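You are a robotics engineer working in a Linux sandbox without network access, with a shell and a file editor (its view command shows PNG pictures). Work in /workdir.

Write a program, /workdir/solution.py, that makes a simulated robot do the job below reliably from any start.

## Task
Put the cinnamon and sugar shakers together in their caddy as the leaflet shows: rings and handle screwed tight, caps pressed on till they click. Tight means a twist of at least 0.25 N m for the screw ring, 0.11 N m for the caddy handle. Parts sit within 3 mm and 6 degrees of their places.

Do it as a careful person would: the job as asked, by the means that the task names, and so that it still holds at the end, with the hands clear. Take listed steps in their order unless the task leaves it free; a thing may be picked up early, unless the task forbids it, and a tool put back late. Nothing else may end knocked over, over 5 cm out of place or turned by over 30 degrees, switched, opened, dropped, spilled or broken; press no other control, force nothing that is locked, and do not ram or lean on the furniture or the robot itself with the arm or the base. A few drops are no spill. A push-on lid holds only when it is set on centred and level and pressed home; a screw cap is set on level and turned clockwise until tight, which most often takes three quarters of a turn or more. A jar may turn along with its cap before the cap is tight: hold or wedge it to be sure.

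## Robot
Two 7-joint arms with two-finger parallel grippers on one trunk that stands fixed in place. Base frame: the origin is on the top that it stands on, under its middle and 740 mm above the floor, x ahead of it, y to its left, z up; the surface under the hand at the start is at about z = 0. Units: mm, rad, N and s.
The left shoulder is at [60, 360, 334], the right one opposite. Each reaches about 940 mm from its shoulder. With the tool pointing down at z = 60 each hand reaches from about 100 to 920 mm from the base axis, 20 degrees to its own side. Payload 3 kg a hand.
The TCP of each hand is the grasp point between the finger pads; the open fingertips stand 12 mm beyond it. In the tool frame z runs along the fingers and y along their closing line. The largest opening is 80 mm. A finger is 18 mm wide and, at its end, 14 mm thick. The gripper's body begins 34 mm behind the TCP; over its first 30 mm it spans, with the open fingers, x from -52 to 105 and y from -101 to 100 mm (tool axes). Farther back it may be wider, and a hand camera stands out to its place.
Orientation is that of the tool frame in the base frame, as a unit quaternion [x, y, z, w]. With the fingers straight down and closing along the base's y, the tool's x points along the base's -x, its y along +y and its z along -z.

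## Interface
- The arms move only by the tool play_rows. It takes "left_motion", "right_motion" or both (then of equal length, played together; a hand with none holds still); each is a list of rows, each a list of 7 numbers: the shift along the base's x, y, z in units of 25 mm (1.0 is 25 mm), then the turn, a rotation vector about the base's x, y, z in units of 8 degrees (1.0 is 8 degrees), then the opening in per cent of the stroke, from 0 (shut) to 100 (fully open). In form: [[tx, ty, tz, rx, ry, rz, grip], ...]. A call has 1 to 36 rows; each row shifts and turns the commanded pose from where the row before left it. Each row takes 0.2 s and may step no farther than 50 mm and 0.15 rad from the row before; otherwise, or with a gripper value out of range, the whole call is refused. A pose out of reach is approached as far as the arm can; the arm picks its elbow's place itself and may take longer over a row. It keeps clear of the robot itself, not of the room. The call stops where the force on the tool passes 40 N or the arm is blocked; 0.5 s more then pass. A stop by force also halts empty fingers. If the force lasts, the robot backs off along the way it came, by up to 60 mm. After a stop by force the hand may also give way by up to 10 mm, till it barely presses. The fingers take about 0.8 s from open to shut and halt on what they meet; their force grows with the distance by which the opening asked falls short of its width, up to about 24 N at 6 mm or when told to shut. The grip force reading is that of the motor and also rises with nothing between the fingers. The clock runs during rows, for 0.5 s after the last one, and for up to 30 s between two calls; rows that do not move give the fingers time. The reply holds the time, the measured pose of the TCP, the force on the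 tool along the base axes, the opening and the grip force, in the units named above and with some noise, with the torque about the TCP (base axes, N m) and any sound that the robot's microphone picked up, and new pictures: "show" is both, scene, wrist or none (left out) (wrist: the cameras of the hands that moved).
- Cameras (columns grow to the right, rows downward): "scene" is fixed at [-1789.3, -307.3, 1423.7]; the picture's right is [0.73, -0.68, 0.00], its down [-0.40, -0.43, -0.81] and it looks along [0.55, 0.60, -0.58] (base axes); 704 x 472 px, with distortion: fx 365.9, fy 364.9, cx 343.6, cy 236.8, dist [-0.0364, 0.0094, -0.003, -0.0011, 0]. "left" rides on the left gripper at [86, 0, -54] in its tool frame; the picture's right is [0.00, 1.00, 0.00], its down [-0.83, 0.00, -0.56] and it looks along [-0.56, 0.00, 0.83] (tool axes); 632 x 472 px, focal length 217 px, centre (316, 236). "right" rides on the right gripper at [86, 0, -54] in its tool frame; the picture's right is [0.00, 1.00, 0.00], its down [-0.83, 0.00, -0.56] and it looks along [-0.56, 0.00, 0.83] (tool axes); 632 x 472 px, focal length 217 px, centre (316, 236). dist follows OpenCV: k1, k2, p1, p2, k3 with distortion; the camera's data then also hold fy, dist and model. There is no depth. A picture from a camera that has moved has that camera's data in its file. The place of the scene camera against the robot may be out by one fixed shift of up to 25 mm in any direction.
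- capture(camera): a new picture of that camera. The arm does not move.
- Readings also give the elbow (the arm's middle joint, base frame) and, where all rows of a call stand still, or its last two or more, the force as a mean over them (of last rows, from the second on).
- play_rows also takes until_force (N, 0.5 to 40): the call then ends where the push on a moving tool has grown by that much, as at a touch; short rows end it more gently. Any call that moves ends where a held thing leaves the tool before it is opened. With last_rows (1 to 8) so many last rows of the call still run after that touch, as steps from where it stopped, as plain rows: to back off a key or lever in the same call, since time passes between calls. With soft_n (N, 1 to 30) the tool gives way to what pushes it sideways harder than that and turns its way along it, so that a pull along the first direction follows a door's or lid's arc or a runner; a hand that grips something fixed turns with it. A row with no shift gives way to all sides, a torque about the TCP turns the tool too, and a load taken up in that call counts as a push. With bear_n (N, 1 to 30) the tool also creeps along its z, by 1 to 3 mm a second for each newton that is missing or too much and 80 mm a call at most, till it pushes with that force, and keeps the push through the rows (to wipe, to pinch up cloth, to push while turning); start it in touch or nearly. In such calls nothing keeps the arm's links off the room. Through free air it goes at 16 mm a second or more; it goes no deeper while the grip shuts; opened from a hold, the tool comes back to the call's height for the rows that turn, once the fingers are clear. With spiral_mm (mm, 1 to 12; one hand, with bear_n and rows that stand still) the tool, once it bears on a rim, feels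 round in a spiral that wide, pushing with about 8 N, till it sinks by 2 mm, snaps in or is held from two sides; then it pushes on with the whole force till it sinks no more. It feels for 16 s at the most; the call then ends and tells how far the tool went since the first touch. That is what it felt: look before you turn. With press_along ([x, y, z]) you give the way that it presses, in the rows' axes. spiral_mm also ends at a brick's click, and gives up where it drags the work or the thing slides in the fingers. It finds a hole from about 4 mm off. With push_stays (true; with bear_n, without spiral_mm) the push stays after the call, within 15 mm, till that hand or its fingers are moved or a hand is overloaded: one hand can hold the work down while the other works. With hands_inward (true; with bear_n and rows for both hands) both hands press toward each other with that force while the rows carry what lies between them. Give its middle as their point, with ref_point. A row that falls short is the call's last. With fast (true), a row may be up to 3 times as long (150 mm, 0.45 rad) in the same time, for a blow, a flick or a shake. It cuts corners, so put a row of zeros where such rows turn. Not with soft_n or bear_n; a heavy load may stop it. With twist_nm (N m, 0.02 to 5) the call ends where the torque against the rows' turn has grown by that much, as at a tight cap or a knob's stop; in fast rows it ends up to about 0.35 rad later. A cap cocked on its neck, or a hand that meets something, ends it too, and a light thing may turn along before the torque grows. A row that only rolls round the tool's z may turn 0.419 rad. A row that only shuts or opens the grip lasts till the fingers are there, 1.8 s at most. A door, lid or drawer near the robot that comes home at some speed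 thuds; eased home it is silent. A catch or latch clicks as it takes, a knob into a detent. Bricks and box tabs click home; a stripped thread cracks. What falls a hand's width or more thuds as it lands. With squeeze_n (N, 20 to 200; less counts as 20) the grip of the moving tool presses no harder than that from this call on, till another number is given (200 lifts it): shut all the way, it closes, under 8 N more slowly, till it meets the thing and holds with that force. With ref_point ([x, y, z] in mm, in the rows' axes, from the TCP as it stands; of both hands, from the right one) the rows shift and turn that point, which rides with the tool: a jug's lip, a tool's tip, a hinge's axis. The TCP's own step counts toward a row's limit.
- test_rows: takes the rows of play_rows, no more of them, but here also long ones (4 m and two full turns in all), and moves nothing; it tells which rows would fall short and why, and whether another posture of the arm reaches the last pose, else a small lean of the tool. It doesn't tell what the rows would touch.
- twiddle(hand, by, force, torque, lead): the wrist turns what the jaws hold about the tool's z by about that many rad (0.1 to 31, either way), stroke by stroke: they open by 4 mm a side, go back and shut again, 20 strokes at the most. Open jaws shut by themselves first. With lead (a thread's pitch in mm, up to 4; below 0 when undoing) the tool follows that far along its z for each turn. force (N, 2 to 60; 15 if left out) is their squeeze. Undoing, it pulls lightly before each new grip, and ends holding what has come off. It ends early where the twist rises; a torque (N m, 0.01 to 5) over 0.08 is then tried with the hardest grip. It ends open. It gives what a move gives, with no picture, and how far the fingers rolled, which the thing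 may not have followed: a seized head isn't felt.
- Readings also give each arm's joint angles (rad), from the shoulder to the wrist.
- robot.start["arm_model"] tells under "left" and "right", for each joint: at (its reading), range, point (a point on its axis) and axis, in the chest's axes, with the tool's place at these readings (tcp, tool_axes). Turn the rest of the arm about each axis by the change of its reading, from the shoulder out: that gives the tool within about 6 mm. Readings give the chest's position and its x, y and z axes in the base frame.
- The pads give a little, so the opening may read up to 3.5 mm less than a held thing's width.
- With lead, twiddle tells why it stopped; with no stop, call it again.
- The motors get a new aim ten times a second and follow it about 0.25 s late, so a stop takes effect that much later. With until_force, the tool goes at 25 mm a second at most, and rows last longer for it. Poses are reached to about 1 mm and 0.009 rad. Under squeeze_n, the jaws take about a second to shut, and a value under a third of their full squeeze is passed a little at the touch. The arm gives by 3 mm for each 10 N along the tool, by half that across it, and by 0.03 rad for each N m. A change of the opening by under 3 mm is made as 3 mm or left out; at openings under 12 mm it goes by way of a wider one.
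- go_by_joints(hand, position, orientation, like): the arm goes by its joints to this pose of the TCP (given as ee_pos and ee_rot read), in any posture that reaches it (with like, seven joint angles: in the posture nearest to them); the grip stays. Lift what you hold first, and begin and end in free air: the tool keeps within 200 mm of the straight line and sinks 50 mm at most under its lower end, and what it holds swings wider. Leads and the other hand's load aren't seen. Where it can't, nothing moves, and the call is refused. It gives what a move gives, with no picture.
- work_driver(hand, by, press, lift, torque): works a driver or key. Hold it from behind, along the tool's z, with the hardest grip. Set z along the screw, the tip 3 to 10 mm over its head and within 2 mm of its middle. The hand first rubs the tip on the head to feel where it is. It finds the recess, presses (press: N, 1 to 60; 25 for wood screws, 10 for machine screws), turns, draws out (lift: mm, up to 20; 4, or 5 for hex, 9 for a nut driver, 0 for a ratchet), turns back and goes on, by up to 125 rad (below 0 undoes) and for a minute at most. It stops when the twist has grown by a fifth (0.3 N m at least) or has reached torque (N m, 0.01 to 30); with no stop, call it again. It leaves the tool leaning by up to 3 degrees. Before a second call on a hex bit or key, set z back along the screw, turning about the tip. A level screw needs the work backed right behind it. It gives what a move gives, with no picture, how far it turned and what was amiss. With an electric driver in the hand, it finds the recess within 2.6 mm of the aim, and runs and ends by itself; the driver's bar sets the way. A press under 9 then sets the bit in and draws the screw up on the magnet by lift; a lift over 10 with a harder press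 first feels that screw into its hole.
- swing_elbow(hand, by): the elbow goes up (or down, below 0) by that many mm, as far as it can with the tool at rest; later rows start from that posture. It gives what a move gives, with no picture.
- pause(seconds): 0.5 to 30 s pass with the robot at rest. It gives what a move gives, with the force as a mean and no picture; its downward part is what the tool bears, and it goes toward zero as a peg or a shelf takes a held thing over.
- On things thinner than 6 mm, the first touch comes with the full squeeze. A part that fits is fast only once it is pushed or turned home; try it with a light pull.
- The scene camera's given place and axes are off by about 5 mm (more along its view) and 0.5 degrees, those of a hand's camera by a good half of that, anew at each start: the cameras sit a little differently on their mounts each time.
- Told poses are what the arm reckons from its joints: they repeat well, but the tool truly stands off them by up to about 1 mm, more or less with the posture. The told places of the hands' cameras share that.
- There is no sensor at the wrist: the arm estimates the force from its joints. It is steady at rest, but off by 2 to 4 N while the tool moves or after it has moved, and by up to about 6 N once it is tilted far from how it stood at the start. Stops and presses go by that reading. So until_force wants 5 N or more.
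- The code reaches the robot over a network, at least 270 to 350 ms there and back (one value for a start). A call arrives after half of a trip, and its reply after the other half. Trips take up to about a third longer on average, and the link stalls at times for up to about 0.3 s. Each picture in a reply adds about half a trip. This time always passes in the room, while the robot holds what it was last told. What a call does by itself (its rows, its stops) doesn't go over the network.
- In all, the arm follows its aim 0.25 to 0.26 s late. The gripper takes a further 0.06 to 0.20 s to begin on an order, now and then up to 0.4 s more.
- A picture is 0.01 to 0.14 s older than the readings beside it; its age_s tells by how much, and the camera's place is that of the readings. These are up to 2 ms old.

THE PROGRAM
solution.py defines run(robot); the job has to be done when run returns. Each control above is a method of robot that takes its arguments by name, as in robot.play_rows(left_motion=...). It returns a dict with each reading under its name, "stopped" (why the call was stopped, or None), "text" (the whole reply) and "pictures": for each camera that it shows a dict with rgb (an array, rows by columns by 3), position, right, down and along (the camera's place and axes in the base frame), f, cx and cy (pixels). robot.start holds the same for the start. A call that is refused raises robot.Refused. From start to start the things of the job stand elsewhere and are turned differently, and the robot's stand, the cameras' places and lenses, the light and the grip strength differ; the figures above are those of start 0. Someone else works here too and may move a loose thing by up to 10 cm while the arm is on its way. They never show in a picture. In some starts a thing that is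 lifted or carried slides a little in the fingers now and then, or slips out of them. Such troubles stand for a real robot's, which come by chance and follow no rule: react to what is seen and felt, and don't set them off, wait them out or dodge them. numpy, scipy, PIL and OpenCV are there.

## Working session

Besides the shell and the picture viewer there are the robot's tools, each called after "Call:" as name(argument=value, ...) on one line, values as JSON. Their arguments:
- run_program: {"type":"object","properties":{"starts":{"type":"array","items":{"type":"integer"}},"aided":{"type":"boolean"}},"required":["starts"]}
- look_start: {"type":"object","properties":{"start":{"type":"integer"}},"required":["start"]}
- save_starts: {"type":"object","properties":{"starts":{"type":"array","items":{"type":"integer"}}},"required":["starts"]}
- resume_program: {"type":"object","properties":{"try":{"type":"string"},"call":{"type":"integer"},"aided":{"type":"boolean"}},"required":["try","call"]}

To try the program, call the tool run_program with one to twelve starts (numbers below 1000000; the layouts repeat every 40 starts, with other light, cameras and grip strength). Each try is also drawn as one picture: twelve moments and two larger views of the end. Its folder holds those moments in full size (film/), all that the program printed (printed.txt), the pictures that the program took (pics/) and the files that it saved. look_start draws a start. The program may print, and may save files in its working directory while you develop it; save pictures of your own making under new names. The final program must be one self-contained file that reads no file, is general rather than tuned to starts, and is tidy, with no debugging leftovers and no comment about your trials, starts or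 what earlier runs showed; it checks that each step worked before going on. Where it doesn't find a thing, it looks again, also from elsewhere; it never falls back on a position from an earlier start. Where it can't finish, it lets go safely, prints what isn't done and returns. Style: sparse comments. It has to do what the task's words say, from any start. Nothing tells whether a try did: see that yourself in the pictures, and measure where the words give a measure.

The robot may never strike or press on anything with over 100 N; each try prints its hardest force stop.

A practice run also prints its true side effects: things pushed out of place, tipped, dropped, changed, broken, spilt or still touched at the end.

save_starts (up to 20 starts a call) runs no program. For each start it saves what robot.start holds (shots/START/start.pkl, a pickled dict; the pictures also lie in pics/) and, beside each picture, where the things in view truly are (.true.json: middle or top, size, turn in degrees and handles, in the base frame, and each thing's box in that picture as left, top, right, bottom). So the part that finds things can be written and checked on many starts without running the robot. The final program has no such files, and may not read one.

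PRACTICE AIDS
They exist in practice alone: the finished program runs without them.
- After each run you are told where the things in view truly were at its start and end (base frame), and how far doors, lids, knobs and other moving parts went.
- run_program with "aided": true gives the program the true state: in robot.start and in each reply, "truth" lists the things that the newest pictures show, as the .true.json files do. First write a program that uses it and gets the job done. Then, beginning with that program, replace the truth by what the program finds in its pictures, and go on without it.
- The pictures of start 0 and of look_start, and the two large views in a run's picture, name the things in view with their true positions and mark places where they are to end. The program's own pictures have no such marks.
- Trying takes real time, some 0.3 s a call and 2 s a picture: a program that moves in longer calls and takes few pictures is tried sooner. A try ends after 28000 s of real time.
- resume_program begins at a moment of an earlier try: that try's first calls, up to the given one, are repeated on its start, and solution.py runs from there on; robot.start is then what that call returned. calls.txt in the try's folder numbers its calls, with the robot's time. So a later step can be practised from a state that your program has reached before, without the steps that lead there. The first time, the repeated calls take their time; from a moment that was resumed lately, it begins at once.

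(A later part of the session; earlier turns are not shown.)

```bash
cd /workdir && cat src/b_eye.py && cat src/c_hand.py
```

```text
# ---------------------------------------------------------------- seeing

def lookup(field, pixels):
    """The field's values at the pixels, and zero outside it."""
    count = pixels.size // 2
    block = np.zeros((count // 512 + 1, 512, 2), np.float32)
    block.reshape(-1, 2)[:count] = pixels.reshape(-1, 2)
    values = cv2.remap(field, block, None, cv2.INTER_LINEAR, borderMode=cv2.BORDER_CONSTANT)
    return values.reshape(-1, *field.shape[2:])[:count].reshape(pixels.shape[:-1] + field.shape[2:])


def slopes(image):
    return [cv2.Scharr(image, cv2.CV_32F, *order, scale=1 / 32) for order in ((1, 0), (0, 1))]


def edge_field(gx, gy):
    """The cosine and sine of twice each edge's direction, fading where the edge is faint."""
    xx, xy, yy = (gx * gx).sum(2), (gx * gy).sum(2), (gy * gy).sum(2)
    return np.dstack([xx - yy, 2 * xy]) / (xx + yy + FAINT_EDGE ** 2)[..., None]


def doubled(normals):
    return np.stack([normals[..., 0] ** 2 - normals[..., 1] ** 2, 2 * normals[..., 0] * normals[..., 1]], -1)


FAINT_EDGE = .06


class View:
    """A picture of a hand's camera, with its mount's error taken out."""

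    def __init__(self, picture, hand):
        self.hand = hand
        self.told = np.array(picture["position"], float)
        self.axes = np.array([picture[axis] for axis in ("right", "down", "along")], float)
        self.focus, self.centre = picture["f"], np.array([picture["cx"], picture["cy"]]) - .5
        self.image = cv2.GaussianBlur(np.log(np.float32(picture["rgb"]) + 14), (0, 0), .6)
        self.slopes = slopes(self.image)
        self.field = edge_field(*self.slopes)
        self.clear = np.zeros(self.image.shape[:2], np.uint8)
        self.clear[3:-3, 3:-3] = 1
        palm = np.mgrid[-30:24:2j, -110:110:2j, -34:-33].reshape(3, -1).T
        self.clear[int(self.project(hand.tcp + palm @ hand.tool.T)[:, 1].min()) - 3:] = 0
        for finger in finger_points(hand.opening):
            self.blank(hand.tcp + finger @ hand.tool.T)

    def blank(self, points):
        hull = cv2.convexHull(np.int32(self.project(points).round()))
        cv2.fillConvexPoly(self.clear, hull, 0)
        cv2.polylines(self.clear, [hull], True, 0, 9)

    @property
    def position(self):
        return self.told + self.hand.mount[:3] @ self.axes

    def project(self, points):
        local = (points - self.position) @ self.axes.T
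        local = local + np.cross(local, self.hand.mount[3:])
        return self.centre + self.focus * local[..., :2] / np.maximum(local[..., 2:], 1.)

    def shows(self, points):
        return lookup(self.clear, self.project(points)) > 0

    def trace(self, thing, others):
        """The thing's edges that show here: points in its own frame, and their normals in the picture."""
        points, tangents = thing.edges(self.position)
        world = thing.pos + points @ thing.frame.T
        keep = self.shows(world)
        for other in {thing, *others}:
            if keep.any():
                keep[keep] = ~other.hides(world[keep], self.position)
        along = self.project(world + tangents @ thing.frame.T)[keep] - self.project(world)[keep]
        return points[keep], along[:, ::-1] * [1, -1] / np.maximum(norm(along, axis=1, keepdims=True), 1e-6)

    def agreement(self, points, normals):
        """How well the picture's edges run through each of the points, from -1 to 1."""
        return (lookup(self.field, self.project(points)) * doubled(normals)).sum(-1)

    def match(self, points, normals, reach):
        """Where along each normal the nearest good edge lies, and how good it is."""
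        offsets = np.arange(-reach - .5, reach + .6, .5)
        pixels = self.project(points)[:, None] + offsets[:, None] * normals[:, None]
        gx, gy = (lookup(slope, pixels) for slope in self.slopes)
        nx, ny = normals.T[..., None, None]
        across, along = norm(gx * nx + gy * ny, axis=-1), norm(gy * nx - gx * ny, axis=-1)
        before, middle, after = across[:, :-2], across[:, 1:-1], across[:, 2:]
        worth = ((across ** 2 - along ** 2) / (across ** 2 + along ** 2 + FAINT_EDGE ** 2))[:, 1:-1]
        worth = np.maximum(worth, 0) * (middle >= before) * (middle > after)
        best = np.arange(len(points)), (worth * np.exp(-(offsets[1:-1] / reach) ** 2)).argmax(1)
        fine = (after - before)[best] / np.maximum((2 * middle - before - after)[best], 1e-6) / 4
        return (pixels[:, 1:-1][best] * normals).sum(1) + np.clip(fine, -.25, .25), worth[best]


def adjust(views, things, others, place, start, spread, reaches=(2.5, 1.5, 1.5)):
    """Fit the things' edges to the views by the numbers that place() applies; returns them."""
    values = start = np.array(start, float)
    for reach in reaches:
        place(values)
        pairs = []
        for view in views:
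            for thing in things:
                points, normals = view.trace(thing, others)
                if len(points) > 5:
                    target, worth = view.match(thing.pos + points @ thing.frame.T, normals, reach)
                    pairs.append((view, thing, points, normals, target, worth))
        if not pairs:
            break

        def misses(trial):
            place(trial)
            return np.concatenate([(view.project(thing.pos + points @ thing.frame.T) * normals).sum(1) - target
                                   for view, thing, points, normals, target, _ in pairs])

        miss, worth = misses(values), np.concatenate([pair[-1] for pair in pairs])
        jacobian = np.stack([(misses(values + step) - miss) / .01 for step in .01 * np.diag(spread)], 1)
        change = np.zeros(len(values))
        for _ in range(6):
            weight = worth / (1 + ((miss + jacobian @ change) / (.3 * reach)) ** 2) / 3
            change = -np.linalg.solve(jacobian.T * weight @ jacobian + np.eye(len(values)),
                                      jacobian.T * weight @ miss + (values - start) / spread)
        values = values + change * spread
    place(values)
    return values


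def likeness(view, thing, others):
    """How well the view bears the thing out, and on how many points."""
    points, normals = view.trace(thing, others)
    if len(points) < 8:
        return 0., 0
    world = thing.pos + points @ thing.frame.T
    target, worth = view.match(world, normals, 1.5)
    return np.mean(worth * np.exp(-((view.project(world) * normals).sum(1) - target) ** 2 / 2)), len(points)


def appraise(views, thing, others):
    """The mean likeness in the views that show it, with a doubt against things seen only a little."""
    scores, counts = np.array([likeness(view, thing, others) for view in views]).T
    weights = counts / np.array([norm(view.position - thing.pos) / 300 for view in views]) ** 2
    return scores @ weights / (weights.sum() + 10)


def nearest(views, point, count):
    """The closest views that show the point."""
    return sorted((view for view in views if view.shows(point)), key=lambda view: norm(view.position - point))[:count]


def locate(views, things, others, radius, turns=(0.,)):
    """Shift things that stand together to where the views show them best, up to the radius away."""
    lead, origins, yaw = things[0], [thing.pos.copy() for thing in things], things[0].yaw

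    def place(values):
        for thing, origin in zip(things, origins):
            thing.pos = origin + [*values[:2], 0]
        lead.yaw = yaw + values[2]

    ticks = np.arange(-radius, radius + .1, 1.5)
    shifts = np.stack(np.meshgrid(ticks, ticks, 0), -1).reshape(-1, 3)
    scores = np.zeros((len(turns), len(shifts)))
    for score, turn in zip(scores, turns):
        place([0, 0, turn])
        for view in views:
            for thing in things:
                points, normals = view.trace(thing, others)
                score += view.agreement(thing.pos + points @ thing.frame.T + shifts[:, None], normals).sum(1)
    turn, shift = np.unravel_index(scores.argmax(), scores.shape)
    adjust(views, things, others, place, [*shifts[shift, :2], turns[turn]], np.array([2, 2, .04]))


def hoop(radius):
    """What the edge field of a circle looks like on the chart."""
    x, y = np.mgrid[-16:17, -16:17] * Room.CELL
    band = np.maximum(0, 1 - np.abs(np.hypot(x, y) - radius) / Room.CELL)
    return np.float32(doubled(heading(np.arctan2(x, y))) * band[..., None] / band.sum())


def votes(views, circles, window=np.s_[:, :]):
    """For each place on the table, how well the views show these circles (radius, z) over it."""
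    total, weight = 0., 1e-3
    for view in views:
        for radius, z in circles:
            points = Room.CHART[window] + z * UP
            pixels = view.project(points)
            clear = np.float32(lookup(view.clear, pixels))
            field = edge_field(*slopes(lookup(view.image, pixels))) * clear[..., None]
            score = sum(cv2.filter2D(field[..., i], -1, hoop(radius)[..., i]) for i in (0, 1))
            steep = np.clip(1.4 - norm((points - view.position)[..., :2], axis=-1) / (view.position[2] - z + 100), 0, 1)
            total = total + cv2.dilate(score, np.ones((3, 3))) * steep
            weight = weight + cv2.blur(clear, (17, 17)) * steep
    return total / (weight + .15 * len(circles))


def peaks(chart, count, apart=16):
    """The cells of the chart's highest peaks."""
    chart, cells = chart.copy(), []
    for _ in range(count):
        row, column = np.unravel_index(chart.argmax(), chart.shape)
        cells.append((row, column))
        cv2.circle(chart, (int(column), int(row)), int(apart / Room.CELL), -1., -1)
    return cells


CIRCLES = {JAR: ((22.6, 82),), SIEVE: ((24, 8), (17.6, 22)), RING: ((27.8, 15), (19.4, 15)), CAP: ((22, 16),),
           HOLDER: ((10, 30), (14, 143)), CADDY: ((WELL_RADIUS, 26),)}


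def candidates(views, kind, count, around=None):
    """Things of the kind at the likeliest places on the table, or within a hand's reach of a point."""
    window = np.s_[:, :] if around is None else Room.window(around, 260)
    chart, places = votes(views, CIRCLES[kind], window), Room.CHART[window]
    yaws = np.zeros(chart.shape)
    if kind is CADDY:
        angles = rad(np.arange(0, 180, 3))
        cells = np.dstack(np.indices(chart.shape)[::-1])
        pairs = [np.minimum(*[lookup(np.float32(chart), cells + side * heading(angle)[1::-1] * WELL_OFFSET / Room.CELL)
                              for side in (-1, 1)]) for angle in angles]
        chart, yaws = np.max(pairs, 0), angles[np.argmax(pairs, 0)]
    found = [Thing("", kind, places[cell].copy(), yaws[cell]) for cell in peaks(chart, count)]
    for thing in found:
        turns = {CADDY: rad([0, -3, 3]), HOLDER: rad(np.arange(0, 90, 5))}.get(kind, (0.,))
        locate(nearest(views, thing.pos + 20 * UP, 3), [thing], [], 4.5, turns)
    return found


# ---------------------------------------------------------------- moving a hand

class Hand:
    """One arm and its gripper. Rows are relative, so the commanded pose is kept track of here."""

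    def __init__(self, robot, side, readings):
        self.robot, self.side, self.readings = robot, side, readings
        self.arm = Arm(readings, side)
        self.mount = np.zeros(6)
        self.grip = 80.
        self.load = None
        self.heard_click = False
        self.pose = np.zeros(5)
        self.settle(1)
        self.pose[3] = self.arm.bearing(self.pose) - self.arm.sense * self.q[6]
        self.settle(1)

    def read(self, what):
        return np.array(self.readings[f"{self.side}_{what}"], float)

    @property
    def q(self):
        return self.read("joint angles")

    @property
    def tcp(self):
        return self.read("ee_pos")

    @property
    def opening(self):
        return float(self.read("opening"))

    @property
    def tool(self):
        return Rotation.from_quat(self.read("ee_rot")).as_matrix()

    def settle(self, share):
        """Draw the commanded pose toward the measured one."""
        if share == 1:
            self.aim = self.tool
        else:
            off = Rotation.from_matrix(self.tool @ self.aim.T).as_rotvec()
            self.aim = Rotation.from_rotvec(share * off).as_matrix() @ self.aim
        across = self.aim[:, 1]
        yaw = self.pose[3] + wrap(np.arctan2(-across[0], across[1]) - self.pose[3])
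        tilt = np.arctan2(-self.aim[:, 2] @ heading(yaw), -self.aim[2, 2])
        self.pose = np.r_[self.pose[:3] + share * (self.tcp - self.pose[:3]), yaw, tilt]

    def rows(self, poses):
        shifts = np.diff(np.vstack([self.pose[:3], poses[:, :3]]), axis=0)
        tools = np.concatenate([self.aim[None], axes(poses)])
        turns = Rotation.from_matrix(tools[1:] @ tools[:-1].swapaxes(1, 2)).as_rotvec()
        return np.c_[shifts / 25, turns / rad(8), np.full(len(poses), self.grip / .8)].tolist()

    def play(self, rows, **options):
        reply = self.robot.play_rows(**{f"{self.side}_motion": rows}, **options)
        self.readings.update(reply)
        self.heard_click |= any(line.startswith("heard") and ("snap" in line or "click" in line)
                                for line in reply["text"].splitlines())
        return reply

    def still(self, count, **options):
        return self.play([[0] * 6 + [self.grip / .8]] * count, **options)

    def move(self, *goals, step=40., turn=.12, free=True, **options):
        """Go through the goals; returns why the robot stopped short, or None."""
        poses = spaced([self.pose, *goals], step, turn)
        for part in np.array_split(poses, -(-len(poses) // 36)):
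            stopped = self.play(self.rows(part), **options)["stopped"]
            if stopped:
                self.pose = part[norm((part - np.r_[self.tcp, 0, 0])[:, :3], axis=1).argmin()].copy()
                self.settle(1)
                return stopped
            self.pose, self.aim = part[-1].copy(), axes(part[-1])
            if free:
                self.settle(.3 if norm(self.tcp - self.pose[:3]) < 2.5 else 1)
        return None

    def travel(self, *goals, **options):
        """A move through free air, which must arrive."""
        stopped = self.move(*goals, **options)
        if stopped or norm(self.tcp - goals[-1][:3]) > 15:
            raise Trouble(f"the {self.side} hand did not arrive: {stopped or 'out of reach'}")

    def can_follow(self, *goals):
        poses = spaced([self.pose, *goals], 150., .8)
        reply = self.robot.test_rows(**{f"{self.side}_motion": self.rows(poses)})
        return "fall short" not in reply["text"]

    def by_joints(self, pose, q):
        try:
            reply = self.robot.go_by_joints(hand=self.side, position=pose[:3].tolist(), like=q.tolist(),
                                            orientation=Rotation.from_matrix(axes(pose)).as_quat().tolist())
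        except self.robot.Refused:
            return False
        self.readings.update(reply)
        self.pose = pose.copy()
        self.settle(1)
        return not reply["stopped"]

    def jump(self, pose, q):
        """Go by the joints between two high places, a long way in two legs."""
        arm = self.arm
        start, end = arm.bearing(self.pose), arm.bearing(pose)
        if abs(end - start) < rad(75) and self.by_joints(pose, q):
            return True
        bearing = (start + end) / 2
        via = np.r_[arm.base + 440 * heading(bearing) + 400 * UP, bearing - arm.sense * (q[6] + self.q[6]) / 2, 0]
        return self.by_joints(via, arm.solve(via[None])[0][0]) and self.by_joints(pose, q)

    def jaws(self, opening):
        self.grip = float(np.clip(opening, 0, 80))
        self.still(1)
        return self.opening

    def look(self):
        reply = self.robot.capture(camera=self.side)
        self.readings.update(reply)
        return View(reply["pictures"][self.side], self)
```

```bash
cd /workdir && cat src/d_plan.py && cat src/e_look.py
```

```text
# ---------------------------------------------------------------- planning

YAW_STEP = rad(15)
MIDDLE = np.array([380., 0., 0.])
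FINGER_POINTS = finger_points(0).size // 3
HOLD_HEIGHT, TURN_HEIGHT = 60., 96.


def backed(pose, distance):
    """The pose drawn back along the fingers."""
    return moved(pose, -np.asarray(distance, float)[..., None] * axes(pose)[..., 2])


def raised(hand, pose, height):
    """Places at that height to go up to: toward easy reach, straight up, off the other arm, back along the fingers."""
    rise = max(0., height - pose[2])
    out = (pose[:3] - hand.arm.base) * [1, 1, 0]
    wrist = norm((out - 150 * axes(pose)[:, 2])[:2])
    easier = out / norm(out) * np.clip(np.clip(wrist, 360, 640) - wrist, -rise, rise)
    off = (pose[:3] - hand.arm.base * [1, -1, 1]) * [1, 1, 0]
    shifts = [easier, 0, off / norm(off) * min(rise, 150), heading(pose[3]) * rise * np.tan(np.clip(pose[4], -.8, .8))]
    return [moved(pose, rise * UP + shift) for shift in shifts]


def open_width(kind):
    return min(80., kind.width + 17.)


@dataclass
class Stance:
    hand: Hand
    pose: np.ndarray
    q: np.ndarray
    cost: float = 0.

    def guess(self, poses):
        """Joint angles near to those for other poses."""
        arm, q = self.hand.arm, np.tile(self.q, (len(poses), 1))
        swing = arm.bearing(poses) - arm.bearing(self.pose)
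        q[:, 0] += arm.sense * swing
        q[:, 6] += arm.sense * (swing - poses[:, 3] + self.pose[3])
        return q

    def gap(self, points):
        """Distance of each point from this arm and its open hand."""
        local = (points - self.pose[:3]) @ axes(self.pose)
        gap = ball_gap(points, self.hand.arm.balls(self.q[None])[0], Arm.RADII)
        fingers = [[[-9, -52, -8], [9, 52, 12]], [[-9, -66, -34], [9, 66, -8]]]
        for low, high in np.concatenate([HAND_BOXES, fingers]):
            gap = np.minimum(gap, norm(np.maximum(0, np.maximum(low - local, local - high)), axis=-1))
        return gap


class Planner:
    def __init__(self, room, hands):
        self.room, self.hands = room, hands
        self.margin, self.short, self.step, self.tilts = 6., 0., YAW_STEP, rad([0, 15, 30, 45])
        self.parked = {}
        for hand in hands:
            side = np.sign(hand.arm.base[1])
            pose = np.array([310, 890 * side, 420, rad(65) * side, 0])
            self.parked[hand] = Stance(hand, pose, hand.arm.solve(pose[None])[0][0])

    def thorough(self):
        """A planner that searches more finely and goes closer to things."""
        planner = copy(self)
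        planner.margin, planner.short, planner.step = 2.5, 5., rad(5)
        planner.tilts = rad([0, 8, -12, 15, -22, 22, 30, 38, 45, 60, 75])
        return planner

    def other(self, hand):
        return self.hands[hand is self.hands[0]]

    @staticmethod
    def gap_to_arm(hand, poses, q, opening, other):
        links = other.gap(hand.arm.balls(q)) - Arm.RADII
        return np.minimum(other.gap(placed(hand_points(opening), poses)).min(1), links.min(1))

    @staticmethod
    def gap_to_table(points):
        """The fingers may all but touch the table."""
        return points[..., 2] + np.where(np.arange(points.shape[-2]) < FINGER_POINTS, 14, -2)

    def gap_to_shoulders(self, hand, points):
        """Distance from the space round the arms' bases that the robot keeps a hand out of."""
        bases = [(*h.arm.base[:2], 0, 0, 0, 94, 122, 0) for h in self.hands]
        shoulder = self.other(hand).arm.base + np.outer([170, 330, 430], UP)
        return np.minimum(prism_gap(points, bases), ball_gap(points, shoulder, np.array([92, 140, 128])))

    def clearance(self, hand, poses, q, opening, skip=(), other=None):
        points, balls = placed(hand_points(opening), poses), hand.arm.balls(q)
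        lower = balls[:, Arm.LOWER]
        links = np.min([self.room.gap(lower), self.gap_to_shoulders(hand, lower), lower[..., 2]], 0)
        gaps = [self.room.gap(points, skip), self.gap_to_shoulders(hand, points), self.gap_to_table(points),
                links - Arm.RADII[Arm.LOWER], ball_gap(points, balls[:, Arm.UPPER], Arm.RADII[Arm.UPPER])]
        room = np.hstack(gaps).min(1)
        return np.minimum(room, self.gap_to_arm(hand, poses, q, opening, other)) if other else room

    def stances(self, hand, point, tilts, opening, skip=(), step=None, yaws=None, short=0., from_above=False):
        """The ways in which the hand can stand at the point (or short of it) and come there."""
        arm, bearing = hand.arm, hand.arm.bearing(point)
        wrist = np.arange(rad(-225), rad(135), step or self.step) if yaws is None else \
            wrap(arm.sense * (bearing - yaws) + rad(45)) - rad(45)
        poses = np.array([[*point, bearing - arm.sense * w, tilt] for tilt in tilts for w in wrist])
        poses[:, :3] += short * np.sign(poses[:, 4:]) * heading(poses[:, 3])
        points = placed(hand_points(opening)[::3], poses)
        poses = poses[np.minimum(self.room.gap(points, skip), points[..., 2] + 14).min(1) > self.margin]
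        if not len(poses):
            return []
        q, ok = arm.solve(poses)
        poses, q = poses[ok], q[ok]
        if not len(q):
            return []
        away = moved(poses, 70 * UP) if from_above else backed(poses, 70.)
        q_away, ok = arm.solve(away, q, steps=14)
        room = np.minimum(self.clearance(hand, poses, q, opening, skip),
                          self.clearance(hand, away, q_away, opening, skip))
        slack = np.minimum(q - arm.low, arm.high - q)
        cost = (np.maximum(0, 18 - room) ** 2 / 30 + 8 * np.maximum(0, .5 - slack).sum(1)
                + 6 * np.maximum(0, 1.2 - q[:, 3]) + np.abs(q[:, 2]) + .5 * np.abs(q[:, 4]))
        found = [Stance(hand, *row) for row in zip(poses, q, cost)]
        return [s for s, good in zip(found, ok & (room > self.margin)) if good]

    def is_clear(self, stance, goals, opening, margin=0., skip=(), other=None, load=None):
        """Whether the arm, in a posture like the stance's, can pass the goals; the margin holds between the ends."""
        hand, poses = stance.hand, np.vstack([goals[0], spaced(goals, 22., .2)])
        q, ok = hand.arm.solve(poses, stance.guess(poses), steps=25)
        if not ok.all():
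            return False
        room = self.clearance(hand, poses, q, opening, skip, other)
        if load is not None:
            room = np.minimum(room, self.room.gap(placed(load, poses), skip).min(1))
        from_ends = np.minimum(*[norm(poses[:, :3] - end[:3], axis=1) for end in (goals[0], goals[-1])])
        return (room > np.maximum(self.margin / 2, np.minimum(margin, from_ends / 9))).all()

    def ascent(self, stance, pose, skip=(), other=None):
        """A free place high over the pose, from which the arm may go by its joints."""
        for top in raised(stance.hand, pose, 400 if pose[4] > .9 else 335):
            if self.is_clear(stance, [pose, top], 72., self.margin, skip, other):
                return top
        return None

    def carry(self, take, start, goal, end, part, load):
        """The lowest free way from start to goal with the part in hand, round the arm's base; it goes on to the end."""
        hand, arm = take.hand, take.hand.arm
        for height in np.arange(start[2], 380, 40):
            for first, last in zip(raised(hand, start, height), raised(hand, goal, height)):
                arc = np.linspace(first, last, 9)
                reach = np.linspace(*[norm((p[:3] - arm.base)[:2]) for p in (first, last)], 9)
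                arc[:, :2] = (arm.base + reach[:, None]
                              * heading(np.linspace(arm.bearing(first), arm.bearing(last), 9)))[:, :2]
                arc[1:, 2] = np.maximum(first[2], last[2] - np.maximum(0, norm((arc - last)[1:, :2], axis=1) - 90))
                if self.is_clear(take, [start, *arc, goal, end], part.kind.width, 16, [part], load=load):
                    return [*arc, goal]
        return None

    def tower(self, thing):
        """The thing and the round parts under it."""
        return [t for t in self.room.things.values() if t.kind.stack and (t is thing or thing.rests_on(t))]

    @staticmethod
    def grip_point(kind, foot, tilt):
        lowest = 2 + 12 * np.cos(tilt) + 9 * abs(np.sin(tilt))
        return foot + UP * (max(kind.grip, lowest) + (4 if kind is JAR and tilt > rad(20) else 0))

    def grasps(self, hand, part, tilt, foot=None, yaw=None, skip=()):
        foot = part.pos if foot is None else foot
        yaws = (part.yaw if yaw is None else yaw) + rad(np.array([90, 270])) if part.kind is CADDY else None
        return self.stances(hand, self.grip_point(part.kind, foot, tilt), [tilt], open_width(part.kind),
                            [part, *skip], yaws=yaws, short=self.short * (part.kind is not CADDY))

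    def transfers(self, part, foot, under=None, yaw=0.):
        """Pairs of stances that take the part and set it down at the foot, the better ones of each sort first."""
        waiting = []
        for tilt in self.tilts:
            for hand in self.hands:
                takes = self.grasps(hand, part, tilt, skip=self.tower(part))
                puts = takes and self.grasps(hand, part, tilt, foot, yaw, self.tower(under) if under else ())
                pairs = []
                for take in takes:
                    options = [(take.cost + put.cost + 9 * abs(tilt) + .5 * abs(put.q[6] - take.q[6]), take, put)
                               for put in puts if part.kind is not CADDY
                               or abs(np.sin(put.pose[3] - take.pose[3] - yaw + part.yaw)) < .1]
                    pairs += sorted(options, key=first_item)[:1]
                pairs.sort(key=first_item)
                waiting += [(cost + rank, take, put) for rank, (cost, take, put) in enumerate(pairs[:6])]
            waiting.sort(key=first_item)
            while waiting and (tilt == self.tilts[-1] or waiting[0][0] < 9 * abs(tilt) + 3):
                yield waiting.pop(0)

    def drags(self, part):
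        """Stances that only just get hold of a part in a tight corner, each with the pose to slide it to."""
        stances, opening = [], 30. if part.kind is CADDY else open_width(part.kind)
        for hand in self.hands:
            if part.kind is CADDY:
                for corner in np.mgrid[-1:2:2, -1:2:2, 1:2].reshape(3, -1).T:
                    wall = part.pos + spin(UP, part.yaw) @ (corner * [WELL_OFFSET, 32, CADDY.grip])
                    stances += self.stances(hand, wall, rad([0, 15]), opening, [part], yaws=part.yaw + rad([0, 180]))
            else:
                point = self.grip_point(part.kind, part.pos, rad(45))
                for short in (14, 20):
                    stances += self.stances(hand, point, rad([45, 60]), opening, [part], short=short)
        for stance in sorted(stances, key=lambda s: s.cost)[::3][:12]:
            load = (part.pos + part.outline() - stance.pose[:3]) @ axes(stance.pose)
            shifts = circle(65., 1., 12)
            freedom = self.room.gap(part.pos + shifts + 100 * UP, [part]) - norm(part.pos + shifts - MIDDLE, axis=1)
            for shift in shifts[np.argsort(-freedom)[:3]]:
                end = moved(stance.pose, shift)
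                if (self.is_clear(stance, [stance.pose, end, backed(end, 70.)], opening, skip=[part])
                        and self.room.gap(placed(load, spaced([stance.pose, end], 15., 1.)), [part]).min() > 1):
                    yield stance, end, opening
                    break

    @staticmethod
    def windows(stances, count, step=YAW_STEP):
        """Runs of so many neighbouring stances, each listed clockwise."""
        stances = sorted(stances, key=lambda s: -s.pose[3])
        runs = [stances[i:i + count] for i in range(len(stances) - count + 1)]
        return [run for run in runs if run[0].pose[3] - run[-1].pose[3] < (count - .5) * step]

    def sweep(self, part, foot, skip):
        """The cheapest wide run of upright stances for turning the part."""
        point = self.grip_point(part.kind, foot, 0)
        runs = []
        for hand in self.hands:
            stances = self.stances(hand, point, [0], open_width(part.kind), skip)
            runs += [run for count in (5, 7, 9, 11, 13) for run in self.windows(stances, count)]
        return min(runs, key=lambda run: max(s.cost for s in run) + 30 / len(run), default=None)

    def duets(self, jar, skip):
        """A stance that holds the jar from the side with a run of stances that turn its ring, best first."""
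        found, foot, step = [], jar.pos * [1, 1, 0], YAW_STEP / 2
        for holder in self.hands:
            turner = self.other(holder)
            holds = self.stances(holder, foot + UP * HOLD_HEIGHT, rad([83, 76, 68]), 72., skip, step,
                                 short=6., from_above=True)
            turns = holds and self.stances(turner, foot + UP * TURN_HEIGHT, rad([-45, -35, -27, 45, 60]), 68.,
                                           skip, step)
            for hold in sorted(holds, key=lambda s: s.cost)[:30]:
                facing = [s for s in turns if np.sign(s.pose[4]) * np.cos(s.pose[3] - hold.pose[3]) < -.7]
                if len(facing) < 3:
                    continue
                gaps = self.gap_to_arm(turner, np.array([s.pose for s in facing]), np.array([s.q for s in facing]),
                                       68., hold)
                free = [Stance(turner, s.pose, s.q, s.cost + max(0, 13 - gap) ** 2 / 12)
                        for s, gap in zip(facing, gaps) if gap > 5]
                runs = [run for tilt in {s.pose[4] for s in free}
                        for run in self.windows([s for s in free if s.pose[4] == tilt], 3, step)]
                if runs:
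                    run = min(runs, key=lambda run: max(s.cost for s in run))
                    found.append((hold.cost + max(s.cost for s in run), hold, run))
        return sorted(found, key=first_item)

    def imagine(self, things):
        planner = copy(self)
        planner.room = copy(self.room)
        planner.room.things = {t.name: t for t in things}
        return planner

    def without(self, things):
        return self.imagine(t for t in self.room.things.values() if t not in things)

    def loose(self):
        return [t for t in self.room.things.values() if t.kind in (JAR, SIEVE, RING, CAP) and t.on is None]

    def in_way(self, points, but=None):
        return [t for t in self.loose() if t is not but and prism_gap(points, t.prisms()).min() < self.margin + 3]

    def station_cost(self, caddy):
        """How hard both rings would be to tighten with the caddy standing so."""
        things = [caddy] + [t for t in self.room.things.values() if t.kind in (HANDLE, HOLDER)]
        towers = []
        for side in (-1, 1):
            well = caddy.pos + side * WELL_OFFSET * heading(caddy.yaw)
            towers.append([Thing(f"{side} {n}", kind, well + UP * foot)
                           for n, (kind, foot) in enumerate(((JAR, JAR.seat), (SIEVE, SIEVE.seat), (RING, RING_HOME)))])
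        planner, worst = self.imagine(things + towers[0] + towers[1]), 0.
        for tower in towers:
            duets = planner.duets(tower[0], tower)
            if len(duets) < 2 or not planner.sweep(tower[2], tower[2].pos, tower):
                return np.inf
            worst = max(worst, duets[1][0])
        return worst

    def stations(self, caddy):
        """Places for the caddy that leave both hands room, with the parts that lie in the way."""
        loose = self.loose()
        firm = self.without([caddy, *loose])
        handle = self.room.things["handle"].pos
        trials, ranks = [], []
        for x, y, yaw in np.mgrid[260:470:20, -340:350:20, 0:180:20].reshape(3, -1).T:
            trial = Thing("caddy", CADDY, np.array([x, y, 0.]), rad(yaw))
            rim = trial.pos + trial.outline()
            if firm.room.gap(rim).min() < 25:
                continue
            gaps = prism_gap(np.array([t.pos for t in loose]), trial.prisms())
            in_way = [t for t, gap in zip(loose, gaps) if gap < (58 if t.kind is JAR else 44)]
            trials.append((trial, in_way))
            ranks.append(5 * len(in_way) + max(0, 340 - x) / 20 + abs(y) / 90 + 2 * abs(np.cos(trial.yaw))
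                         + max(0, 260 - norm(trial.pos - handle)) / 20
                         + max(0, 90 - prism_gap(rim, self.room.leaflets).min()) / 25)
        ranks, found = np.array(ranks), []
        places = np.array([[*t.pos[:2], 60 * np.cos(2 * t.yaw), 60 * np.sin(2 * t.yaw)] for t, _ in trials])
        for count in range(70):
            best = ranks.argmin()
            trial, in_way = trials[best]
            cost = self.station_cost(trial) + 3 * len(in_way) + max(0, abs(trial.pos[1]) - 120) / 50
            ranks += np.maximum(0, 1 - norm(places - places[best], axis=1) / 70) * (3 if cost > 30 else 1)
            ranks[best] = np.inf
            if np.isfinite(cost):
                found.append((cost, trial, in_way))
            if found and min(f[0] for f in found) < 7 + count / 5:
                break
        return [f[1:] for f in sorted(found, key=first_item)]

    def free_spots(self, part, avoid):
        """Places on the table where the part can be set aside, away from the points to avoid."""
        feet = np.mgrid[150:520:15., -450:560:15., 0:1].reshape(3, -1).T
        radius = part.kind.stack[0][0]
        gap = self.room.gap(feet + UP, [part])
        if len(avoid):
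            gap = np.minimum(gap, ball_gap(feet, avoid * [1, 1, 0], 10.))
        easy = np.abs([norm(feet - hand.arm.base, axis=1) - 520 for hand in self.hands])
        rank = (np.maximum(0, 75 - gap + radius) + np.maximum(0, easy - 170).sum(0) / 8
                + norm(feet - part.pos, axis=1) / 30)
        rank[gap < radius + 14] = np.inf
        spots = []
        while len(spots) < 8 and np.isfinite(rank.min()):
            spots.append(feet[rank.argmin()])
            rank[norm(feet - spots[-1], axis=1) < 50] = np.inf
        return spots


# ---------------------------------------------------------------- looking about

PARTS = (("cinnamon shaker", "sugar shaker"), ("gold sieve", "silver sieve"),
         ("first ring", "second ring"), ("brown cap", "white cap"))


class Looker:
    def __init__(self, robot):
        self.robot, self.readings = robot, dict(robot.start)
        self.hands = [Hand(robot, side, self.readings) for side in ("left", "right")]
        self.room = Room()
        self.things = self.room.things
        self.planner = Planner(self.room, self.hands)

    def withdraw(self, hand, other=None):
        """Raise the empty hand to where it may go by its joints."""
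        if hand.pose[2] < (395 if hand.pose[4] > .9 else 325):
            top = self.planner.ascent(Stance(hand, hand.pose, hand.q), hand.pose, other=other)
            hand.move(raised(hand, hand.pose, 400)[0] if top is None else top)

    def park(self, hand):
        rest = self.planner.parked[hand]
        if norm(hand.pose[:3] - rest.pose[:3]) > 20:
            self.withdraw(hand)
            if not hand.jump(rest.pose, rest.q):
                hand.travel(moved(hand.pose, 60 * UP), rest.pose)
```

```bash
cd /workdir && cat src/f_job.py
```

```text
# ---------------------------------------------------------------- the job

@dataclass
class Load:
    """A part in the jaws: its foot and its upright axis in the tool's frame."""
    part: Thing
    foot: np.ndarray
    axis: np.ndarray
    yaw: float = 0.

    @property
    def tilt(self):
        """The tool's tilt at which the part stands upright."""
        return np.arctan2(self.axis[0], -self.axis[2])

    def points(self):
        upright = np.array([0, 0, 0, self.yaw, self.tilt])
        return self.part.outline() @ axes(upright) + self.foot


class Job(Looker):
    def take_stance(self, stance, pose, opening, skip=(), other=None):
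        """Bring the empty hand to the pose, from which it can go on to the stance."""
        hand = stance.hand
        top = self.planner.ascent(stance, pose, skip, other)
        if top is None:
            top = self.planner.thorough().ascent(stance, pose, skip, other)
        if top is None:
            return False
        if other is None:
            self.park(self.planner.other(hand))
        self.withdraw(hand)
        q, _ = hand.arm.solve(top[None], stance.guess(top[None]))
        hand.grip = opening
        if not (hand.jump(top, q[0]) and hand.can_follow(pose, stance.pose)):
            return False
        hand.travel(pose)
        return True

    def seat(self, part, under):
        """Where the part's foot belongs."""
        if part.kind is JAR:
            side = 1 if part.name.startswith("sugar") else -1
            return under.pos + side * WELL_OFFSET * heading(under.yaw) + JAR.seat * UP
        return np.r_[under.pos[:2], part.kind.seat]

    def ways(self, part, foot, under=None, yaw=0., thorough=False):
        """Workable ways to bring the part there: the stances at both ends and the way between."""
        planner = self.planner.thorough() if thorough else self.planner
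        for _, take, put in islice(planner.transfers(part, foot, under, yaw), 16):
            load = self.grasped(part, take.pose[:3], axes(take.pose), take.pose[3])
            height = 100 if part.kind in (JAR, HANDLE) else 75
            above = moved(put.pose, height * UP)
            hover = moved(above, height * np.tan(min(put.pose[4], .7)) * heading(put.pose[3]))
            way = planner.carry(take, moved(take.pose, 40 * UP), hover, above, part, load.points())
            if way:
                yield take, put, way

    @staticmethod
    def grasped(part, tcp, tool, yaw):
        return Load(part, (part.pos - tcp) @ tool * [1, 0, 1], UP @ tool * [1, 0, 1], yaw)

    def set_aside(self, part, avoid=(), depth=0):
        spots = self.planner.free_spots(part, avoid)
        for thorough in (False, True):
            for spot in spots[:3 if thorough else None]:
                if next(self.ways(part, spot, thorough=thorough), None):
                    return self.bring(part, spot=spot, depth=depth + 1)
            if spots and depth < 2 and self.clear_for(part, spots[0], depth=depth):
                return self.set_aside(part, avoid, depth + 1)
        raise Trouble(f"no way to move the {part.name}")

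    def clear_for(self, part, foot, under=None, yaw=0., depth=0):
        """Move the loose parts aside that keep the hand from bringing this one there."""
        bare = self.planner.without([t for t in self.planner.loose() if t is not part])
        options = []
        for cost, take, put in bare.transfers(part, foot, under, yaw):
            poses = np.array([take.pose, put.pose, backed(take.pose, 40.)])
            points = placed(hand_points(open_width(part.kind)), poses).reshape(-1, 3)
            in_way = self.planner.in_way(points, part)
            if in_way:
                options.append((cost + 6 * len(in_way), in_way, points))
        _, in_way, points = min(options, key=first_item, default=(0, [], None))
        for thing in in_way:
            self.set_aside(thing, np.vstack([points, foot + part.outline()]), depth + 1)
        return bool(in_way)

    def approach(self, part, foot, under, yaw):
        """Hover over the part in a stance from which it can be brought there."""
        for thorough in (False, True):
            for take, put, way in self.ways(part, foot, under, yaw, thorough):
                if (self.take_stance(take, backed(take.pose, 70.), open_width(part.kind)) and take.hand.can_follow(
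                        take.pose, moved(take.pose, 40 * UP), *way[:-1:2], way[-1], put.pose)):
                    return take, put, way
        return None

    def bring(self, part, under=None, spot=None, yaw=0., depth=0):
        """Take the part and set it in its seat on another, or at a spot on the table."""
        detours = 0
        for attempt in range(12):
            if attempt and not self.find_again(part):
                raise Trouble(f"the {part.name} is not to be seen")
            foot = self.seat(part, under) if under else spot
            try:
                plan = self.approach(part, foot, under, yaw)
                if plan and self.grasp(part, plan[0]) and self.deliver(part, under, foot, *plan[1:]):
                    return
            except Trouble as trouble:
                print(f"Trying again with the {part.name}: {trouble}")
                self.recover()
                continue
            if not plan:
                detours += 1
                if depth + detours > 3:
                    break
                if not self.clear_for(part, foot, under, yaw, depth):
                    if not under:
                        break
                    self.set_aside(part, depth=depth)
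        raise Trouble(f"the {part.name} could not be brought to its place")

    def grasp(self, part, take):
        """Look once more, then close the jaws on the part; False if it has gone elsewhere."""
        hand, expected, yaw = take.hand, part.pos.copy(), part.yaw
        if not self.spot(hand, part):
            return False
        turned = wrap(part.yaw - yaw) if part.kind is CADDY else 0.
        pose = moved(take.pose, part.pos - expected, turned)
        if (norm(part.pos - expected) > 12 or abs(turned) > .15 or not self.planner.thorough().is_clear(
                take, [backed(pose, 70.), pose], open_width(part.kind), skip=self.planner.tower(part) + [part])):
            return False
        hand.travel(backed(pose, 48.))
        if hand.move(pose, step=5, until_force=8) and (hand.move(pose, step=2, until_force=8)
                                                       and norm(hand.tcp - pose[:3]) > 2):
            raise Trouble("the fingers met something on the way down")
        if abs(hand.jaws(0) + 1 - part.kind.width) > 3.5:
            raise Trouble(f"the jaws closed at {hand.opening:.0f} mm")
        hand.load = self.grasped(part, hand.tcp, hand.tool, hand.pose[3])
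        part.on = None
        return True

    def check_load(self, hand):
        part = hand.load.part
        part.pos = (hand.tcp + hand.tool @ hand.load.foot) * [1, 1, 0]
        if abs(hand.opening + 1 - part.kind.width) > 4:
            hand.load = None
            raise Trouble("it slipped out of the fingers")

    def deliver(self, part, under, foot, put, way):
        hand = put.hand
        for goals, step in (([moved(hand.pose, 40 * UP)], 10), (way, 24)):
            stopped = hand.move(*goals, step=step, turn=.1)
            self.check_load(hand)
            if stopped:
                raise Trouble(stopped)
        for _ in range(3):
            self.inspect(hand, under)
            if under:
                if norm(self.seat(part, under) - foot) > 15:
                    raise Trouble(f"the {under.name} has moved")
                foot = self.seat(part, under)
            if self.lower(hand, foot, put.pose[3], search=under is not None):
                break
            hand.travel(moved(hand.pose, 45 * UP), way[-1], step=12)
            self.check_load(hand)
        else:
            raise Trouble("it does not go into its seat")
        self.release(hand, foot)
        part.on = under
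        return self.spot(hand, part) and (under is None or norm(part.pos - self.seat(part, under)) < 4)

    def lower(self, hand, foot, yaw, search=False):
        """Lower the load until it touches; True if its foot is then at that height."""
        load = hand.load
        pose = np.r_[0, 0, 0, yaw, load.tilt]
        pose[:3] = foot - axes(pose) @ load.foot
        free = {JAR: 28, SIEVE: 14, RING: 32, CAP: 19, HANDLE: 16}[load.part.kind] if search else 12
        hand.travel(np.r_[pose[:2], max(hand.pose[2], pose[2] + free), pose[3:]], moved(pose, free * UP), step=14)
        self.check_load(hand)
        for _ in range(2):
            hand.move(moved(pose, -5 * UP), step=1.6, until_force=6, free=False)
            if hand.tcp[2] < pose[2] + 2:
                return hand.tcp[2] > pose[2] - 3 or not search
        if search:
            hand.still(3, bear_n=8, spiral_mm=4, press_along=[0, 0, -1])
            hand.settle(1)
        self.check_load(hand)
        return -3 < hand.tcp[2] - pose[2] < 2

    def release(self, hand, foot):
        load, hand.load = hand.load, None
        load.part.pos = np.r_[(hand.tcp + hand.tool @ load.foot)[:2], foot[2]]
        load.part.yaw += hand.pose[3] - load.yaw
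        hand.jaws(open_width(load.part.kind))
        hand.travel(backed(hand.pose, 70.), step=18)

    def recover(self):
        """Set down whatever is held and draw the hands back."""
        for hand in self.hands:
            if hand.load:
                raise Trouble("still holding")
            if hand.pose[2] < 200:
                hand.jaws(max(hand.grip, min(80, hand.opening + 16)))
                hand.move(backed(hand.pose, 70.), step=18)

    def place_caddy(self):
        """Both hands need room round the shakers later; move the caddy while it is empty."""
        caddy = self.things["caddy"]
        for _ in range(3):
            if self.planner.station_cost(caddy) < 11:
                return
            stations = self.planner.stations(caddy)
            if not stations:
                return
            station, in_way = stations[0]
            outline = station.pos + 1.3 * station.outline()
            for thing in in_way:
                self.set_aside(thing, outline)
            self.bring(caddy, spot=station.pos, yaw=station.yaw)

    def stroke(self, hand, part, start, angle, pitch):
        """Grip, turn clockwise, let go; returns the angle turned."""
        hand.travel(start, turn=.145)
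        if abs(hand.jaws(0) + 1 - part.kind.width) > 3.5:
            raise Trouble(f"the jaws missed the {part.name}")
        pressed = moved(start, -1.5 * UP)
        hand.move(pressed, moved(pressed, -pitch * angle / (2 * np.pi) * UP, -angle), twist_nm=.5, free=False)
        hand.jaws(part.kind.width + 12)
        return start[3] - hand.pose[3]

    def run_down(self, ring):
        """Spin the ring down its thread with one hand."""
        tower = self.planner.tower(ring)
        run = self.planner.sweep(ring, ring.pos - 2 * UP, tower)
        if not (run and self.take_stance(run[0], backed(run[0].pose, 70.), 68.)):
            raise Trouble("no room to turn the ring")
        hand, window = run[0].hand, run[0].pose[3] - run[-1].pose[3]
        if not self.spot(hand, ring):
            raise Trouble("the ring is not to be seen")
        start, turned = np.r_[ring.pos[:2], ring.pos[2] + 12, run[0].pose[3:]], 0.
        hand.travel(backed(start, 30.))
        hand.move(start, step=5, until_force=8)
        while turned < rad(640):
            angle = self.stroke(hand, ring, moved(start, -min(4.5, RING_PITCH * turned / (2 * np.pi)) * UP), window,
                                RING_PITCH)
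            log("stroke", np.degrees(angle).round(), hand.read("ft_torque"), hand.q)
            turned += max(angle, rad(30))
        hand.travel(backed(hand.pose, 70.), step=18)
        ring.pos[2] = RING_HOME
        self.spot(hand, ring)

    def tighten(self, ring):
        """Hold the shaker with one hand and turn its ring tight with the other."""
        tower = self.planner.tower(ring)
        jar = next(t for t in tower if t.kind is JAR)
        jar.pos[:2] = ring.pos[:2]
        duets = self.planner.duets(jar, tower)
        if not duets:
            for _, hold, run in self.planner.without(self.planner.loose()).duets(jar, tower)[:1]:
                points = placed(hand_points(72.), np.array([s.pose for s in (hold, *run)])).reshape(-1, 3)
                for thing in self.planner.in_way(points):
                    self.set_aside(thing, points)
            duets = self.planner.duets(jar, tower)
        for _, hold, run in duets[:6]:
            holder, turner = hold.hand, run[0].hand
            if not self.take_stance(hold, moved(hold.pose, 70 * UP), 76.):
                continue
            if holder.move(hold.pose, step=5, until_force=9):
                holder.move(hold.pose, step=3, until_force=9)
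            if (norm(holder.tcp - hold.pose[:3]) < 3
                    and self.take_stance(run[0], backed(run[0].pose, 70.), 70., tower, hold)):
                break
            holder.travel(moved(holder.pose, 70 * UP), step=18)
        else:
            raise Trouble("no room for both hands at the shaker")
        if turner.move(run[0].pose, step=5, until_force=9):
            turner.move(run[0].pose, step=3, until_force=9)
        if abs(holder.jaws(0) + 1 - JAR.width) > 3.5:
            raise Trouble("the jaws missed the shaker")
        tight = self.twist(holder, turner, run)
        holder.jaws(76)
        turner.travel(backed(turner.pose, 70.), step=18)
        self.withdraw(turner, hold)
        self.park(turner)
        holder.travel(moved(holder.pose, 70 * UP), step=18)
        if not tight:
            raise Trouble("the ring does not come tight")

    def twist(self, holder, turner, run):
        """Turn stroke by stroke; True once both arms have borne the twist of a tight ring."""
        def strain():
            return np.array([-holder.read("ft_torque")[2], turner.read("ft_torque")[2]])

        for _ in range(60):
            turner.travel(run[0].pose)
            if abs(turner.jaws(0) + 1 - RING.width) > 3.5:
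                raise Trouble("the jaws missed the ring")
            slack = strain()
            stopped = turner.move(run[-1].pose, turn=.02, twist_nm=.4, free=False)
            log("turn", np.degrees(run[0].pose[3] - turner.pose[3]).round(1), strain() - slack, bool(stopped))
            while stopped and (strain() - slack).min() < .5 and turner.pose[3] > run[-1].pose[3]:
                turner.move(moved(turner.pose, yaw=-rad(1.2)), free=False)
                log("more", strain() - slack)
            borne = strain()
            turner.jaws(68)
            log("released", borne - strain())
            if (borne - strain()).min() > .36:
                return True
        return False

    def press(self, cap):
        """Push the cap home with the closed fingertips."""
        point = cap.pos + 28 * UP
        stances = [s for hand in self.hands
                   for s in self.planner.stances(hand, point, [0], 0., self.planner.tower(cap))]
        for stance in sorted(stances, key=lambda s: s.cost + 3 * (s.hand.pose[2] > 300))[:4]:
            hand = stance.hand
            if self.take_stance(stance, backed(stance.pose, 70.), 60.) and self.spot(hand, cap):
                break
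        else:
            raise Trouble(f"no way to press the {cap.name}")
        pose = np.r_[cap.pos[:2], point[2], stance.pose[3:]]
        hand.jaws(0)
        hand.travel(moved(pose, 9 * UP), step=18)
        hand.move(moved(pose, -5 * UP), step=1.6, until_force=6, free=False)
        hand.heard_click = False
        for depth in (6, 3, 3):
            if not hand.heard_click:
                hand.move(moved(hand.pose, -depth * UP), step=1.5, free=False)
                log("press", hand.tcp, hand.read("wrist_force"), hand.heard_click)
        hand.travel(moved(pose, 70 * UP), step=18)
        hand.jaws(60)
        self.spot(hand, cap)

    def screw_handle(self, handle):
        point = handle.pos + HANDLE.grip * UP
        stances = [s for hand in self.hands for s in self.planner.stances(hand, point, [0], 45., [handle])]
        for stance in sorted(stances, key=lambda s: s.cost + abs(s.q[6] + .8))[:4]:
            hand = stance.hand
            if self.take_stance(stance, backed(stance.pose, 70.), 48.) and self.spot(hand, handle):
                break
        else:
            raise Trouble("no way to turn the handle")
        pose = np.r_[handle.pos + HANDLE.grip * UP, stance.pose[3:]]
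        hand.travel(backed(pose, 35.))
        hand.move(pose, step=5, until_force=8)
        for _ in range(3):
            log("before", hand.tcp, hand.q)
            reply = self.robot.twiddle(hand=hand.side, by=30, force=15, torque=.16, lead=HANDLE_PITCH)
            self.readings.update(reply)
            hand.settle(1)
            log("twiddle", hand.tcp, hand.q, hand.opening, [l for l in reply["text"].splitlines() if not l.startswith(("left_", "right_", "chest", "head", "time"))])
            if "twist" in reply["text"]:
                break
        hand.jaws(0)
        hand.move(moved(hand.pose, -5 * UP), free=False)
        log("grip", hand.read("ft_torque"), hand.read("wrist_force"))
        stopped = hand.move(moved(hand.pose, yaw=-rad(25)), turn=.02, twist_nm=.3, free=False)
        log("turn", hand.read("ft_torque"), hand.read("wrist_force"), stopped)
        for _ in range(2):
            hand.move(moved(hand.pose, yaw=-rad(1.2)), free=False)
            log("more", hand.read("ft_torque"))
        hand.jaws(48)
        log("open", hand.read("ft_torque"))
        hand.travel(backed(hand.pose, 70.), step=18)
        self.spot(hand, handle)

    def assemble(self):
        self.survey()
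        self.place_caddy()
        things, caddy = self.things, self.things["caddy"]
        tops = [caddy, caddy]
        for names in PARTS:
            for side, name in enumerate(names):
                part = things[name]
                self.bring(part, tops[side])
                tops[side] = part
                if part.kind is RING:
                    self.run_down(part)
                elif part.kind is CAP:
                    self.press(part)
            for part in tops:
                if part.kind is RING:
                    self.tighten(part)
        self.bring(things["handle"], caddy)
        self.screw_handle(things["handle"])


def run(robot):
    job = Job(robot)
    try:
        job.assemble()
    except Trouble as trouble:
        print(f"Not finished: {trouble}")
        job.recover()
    for hand in job.hands:
        job.park(hand)
```

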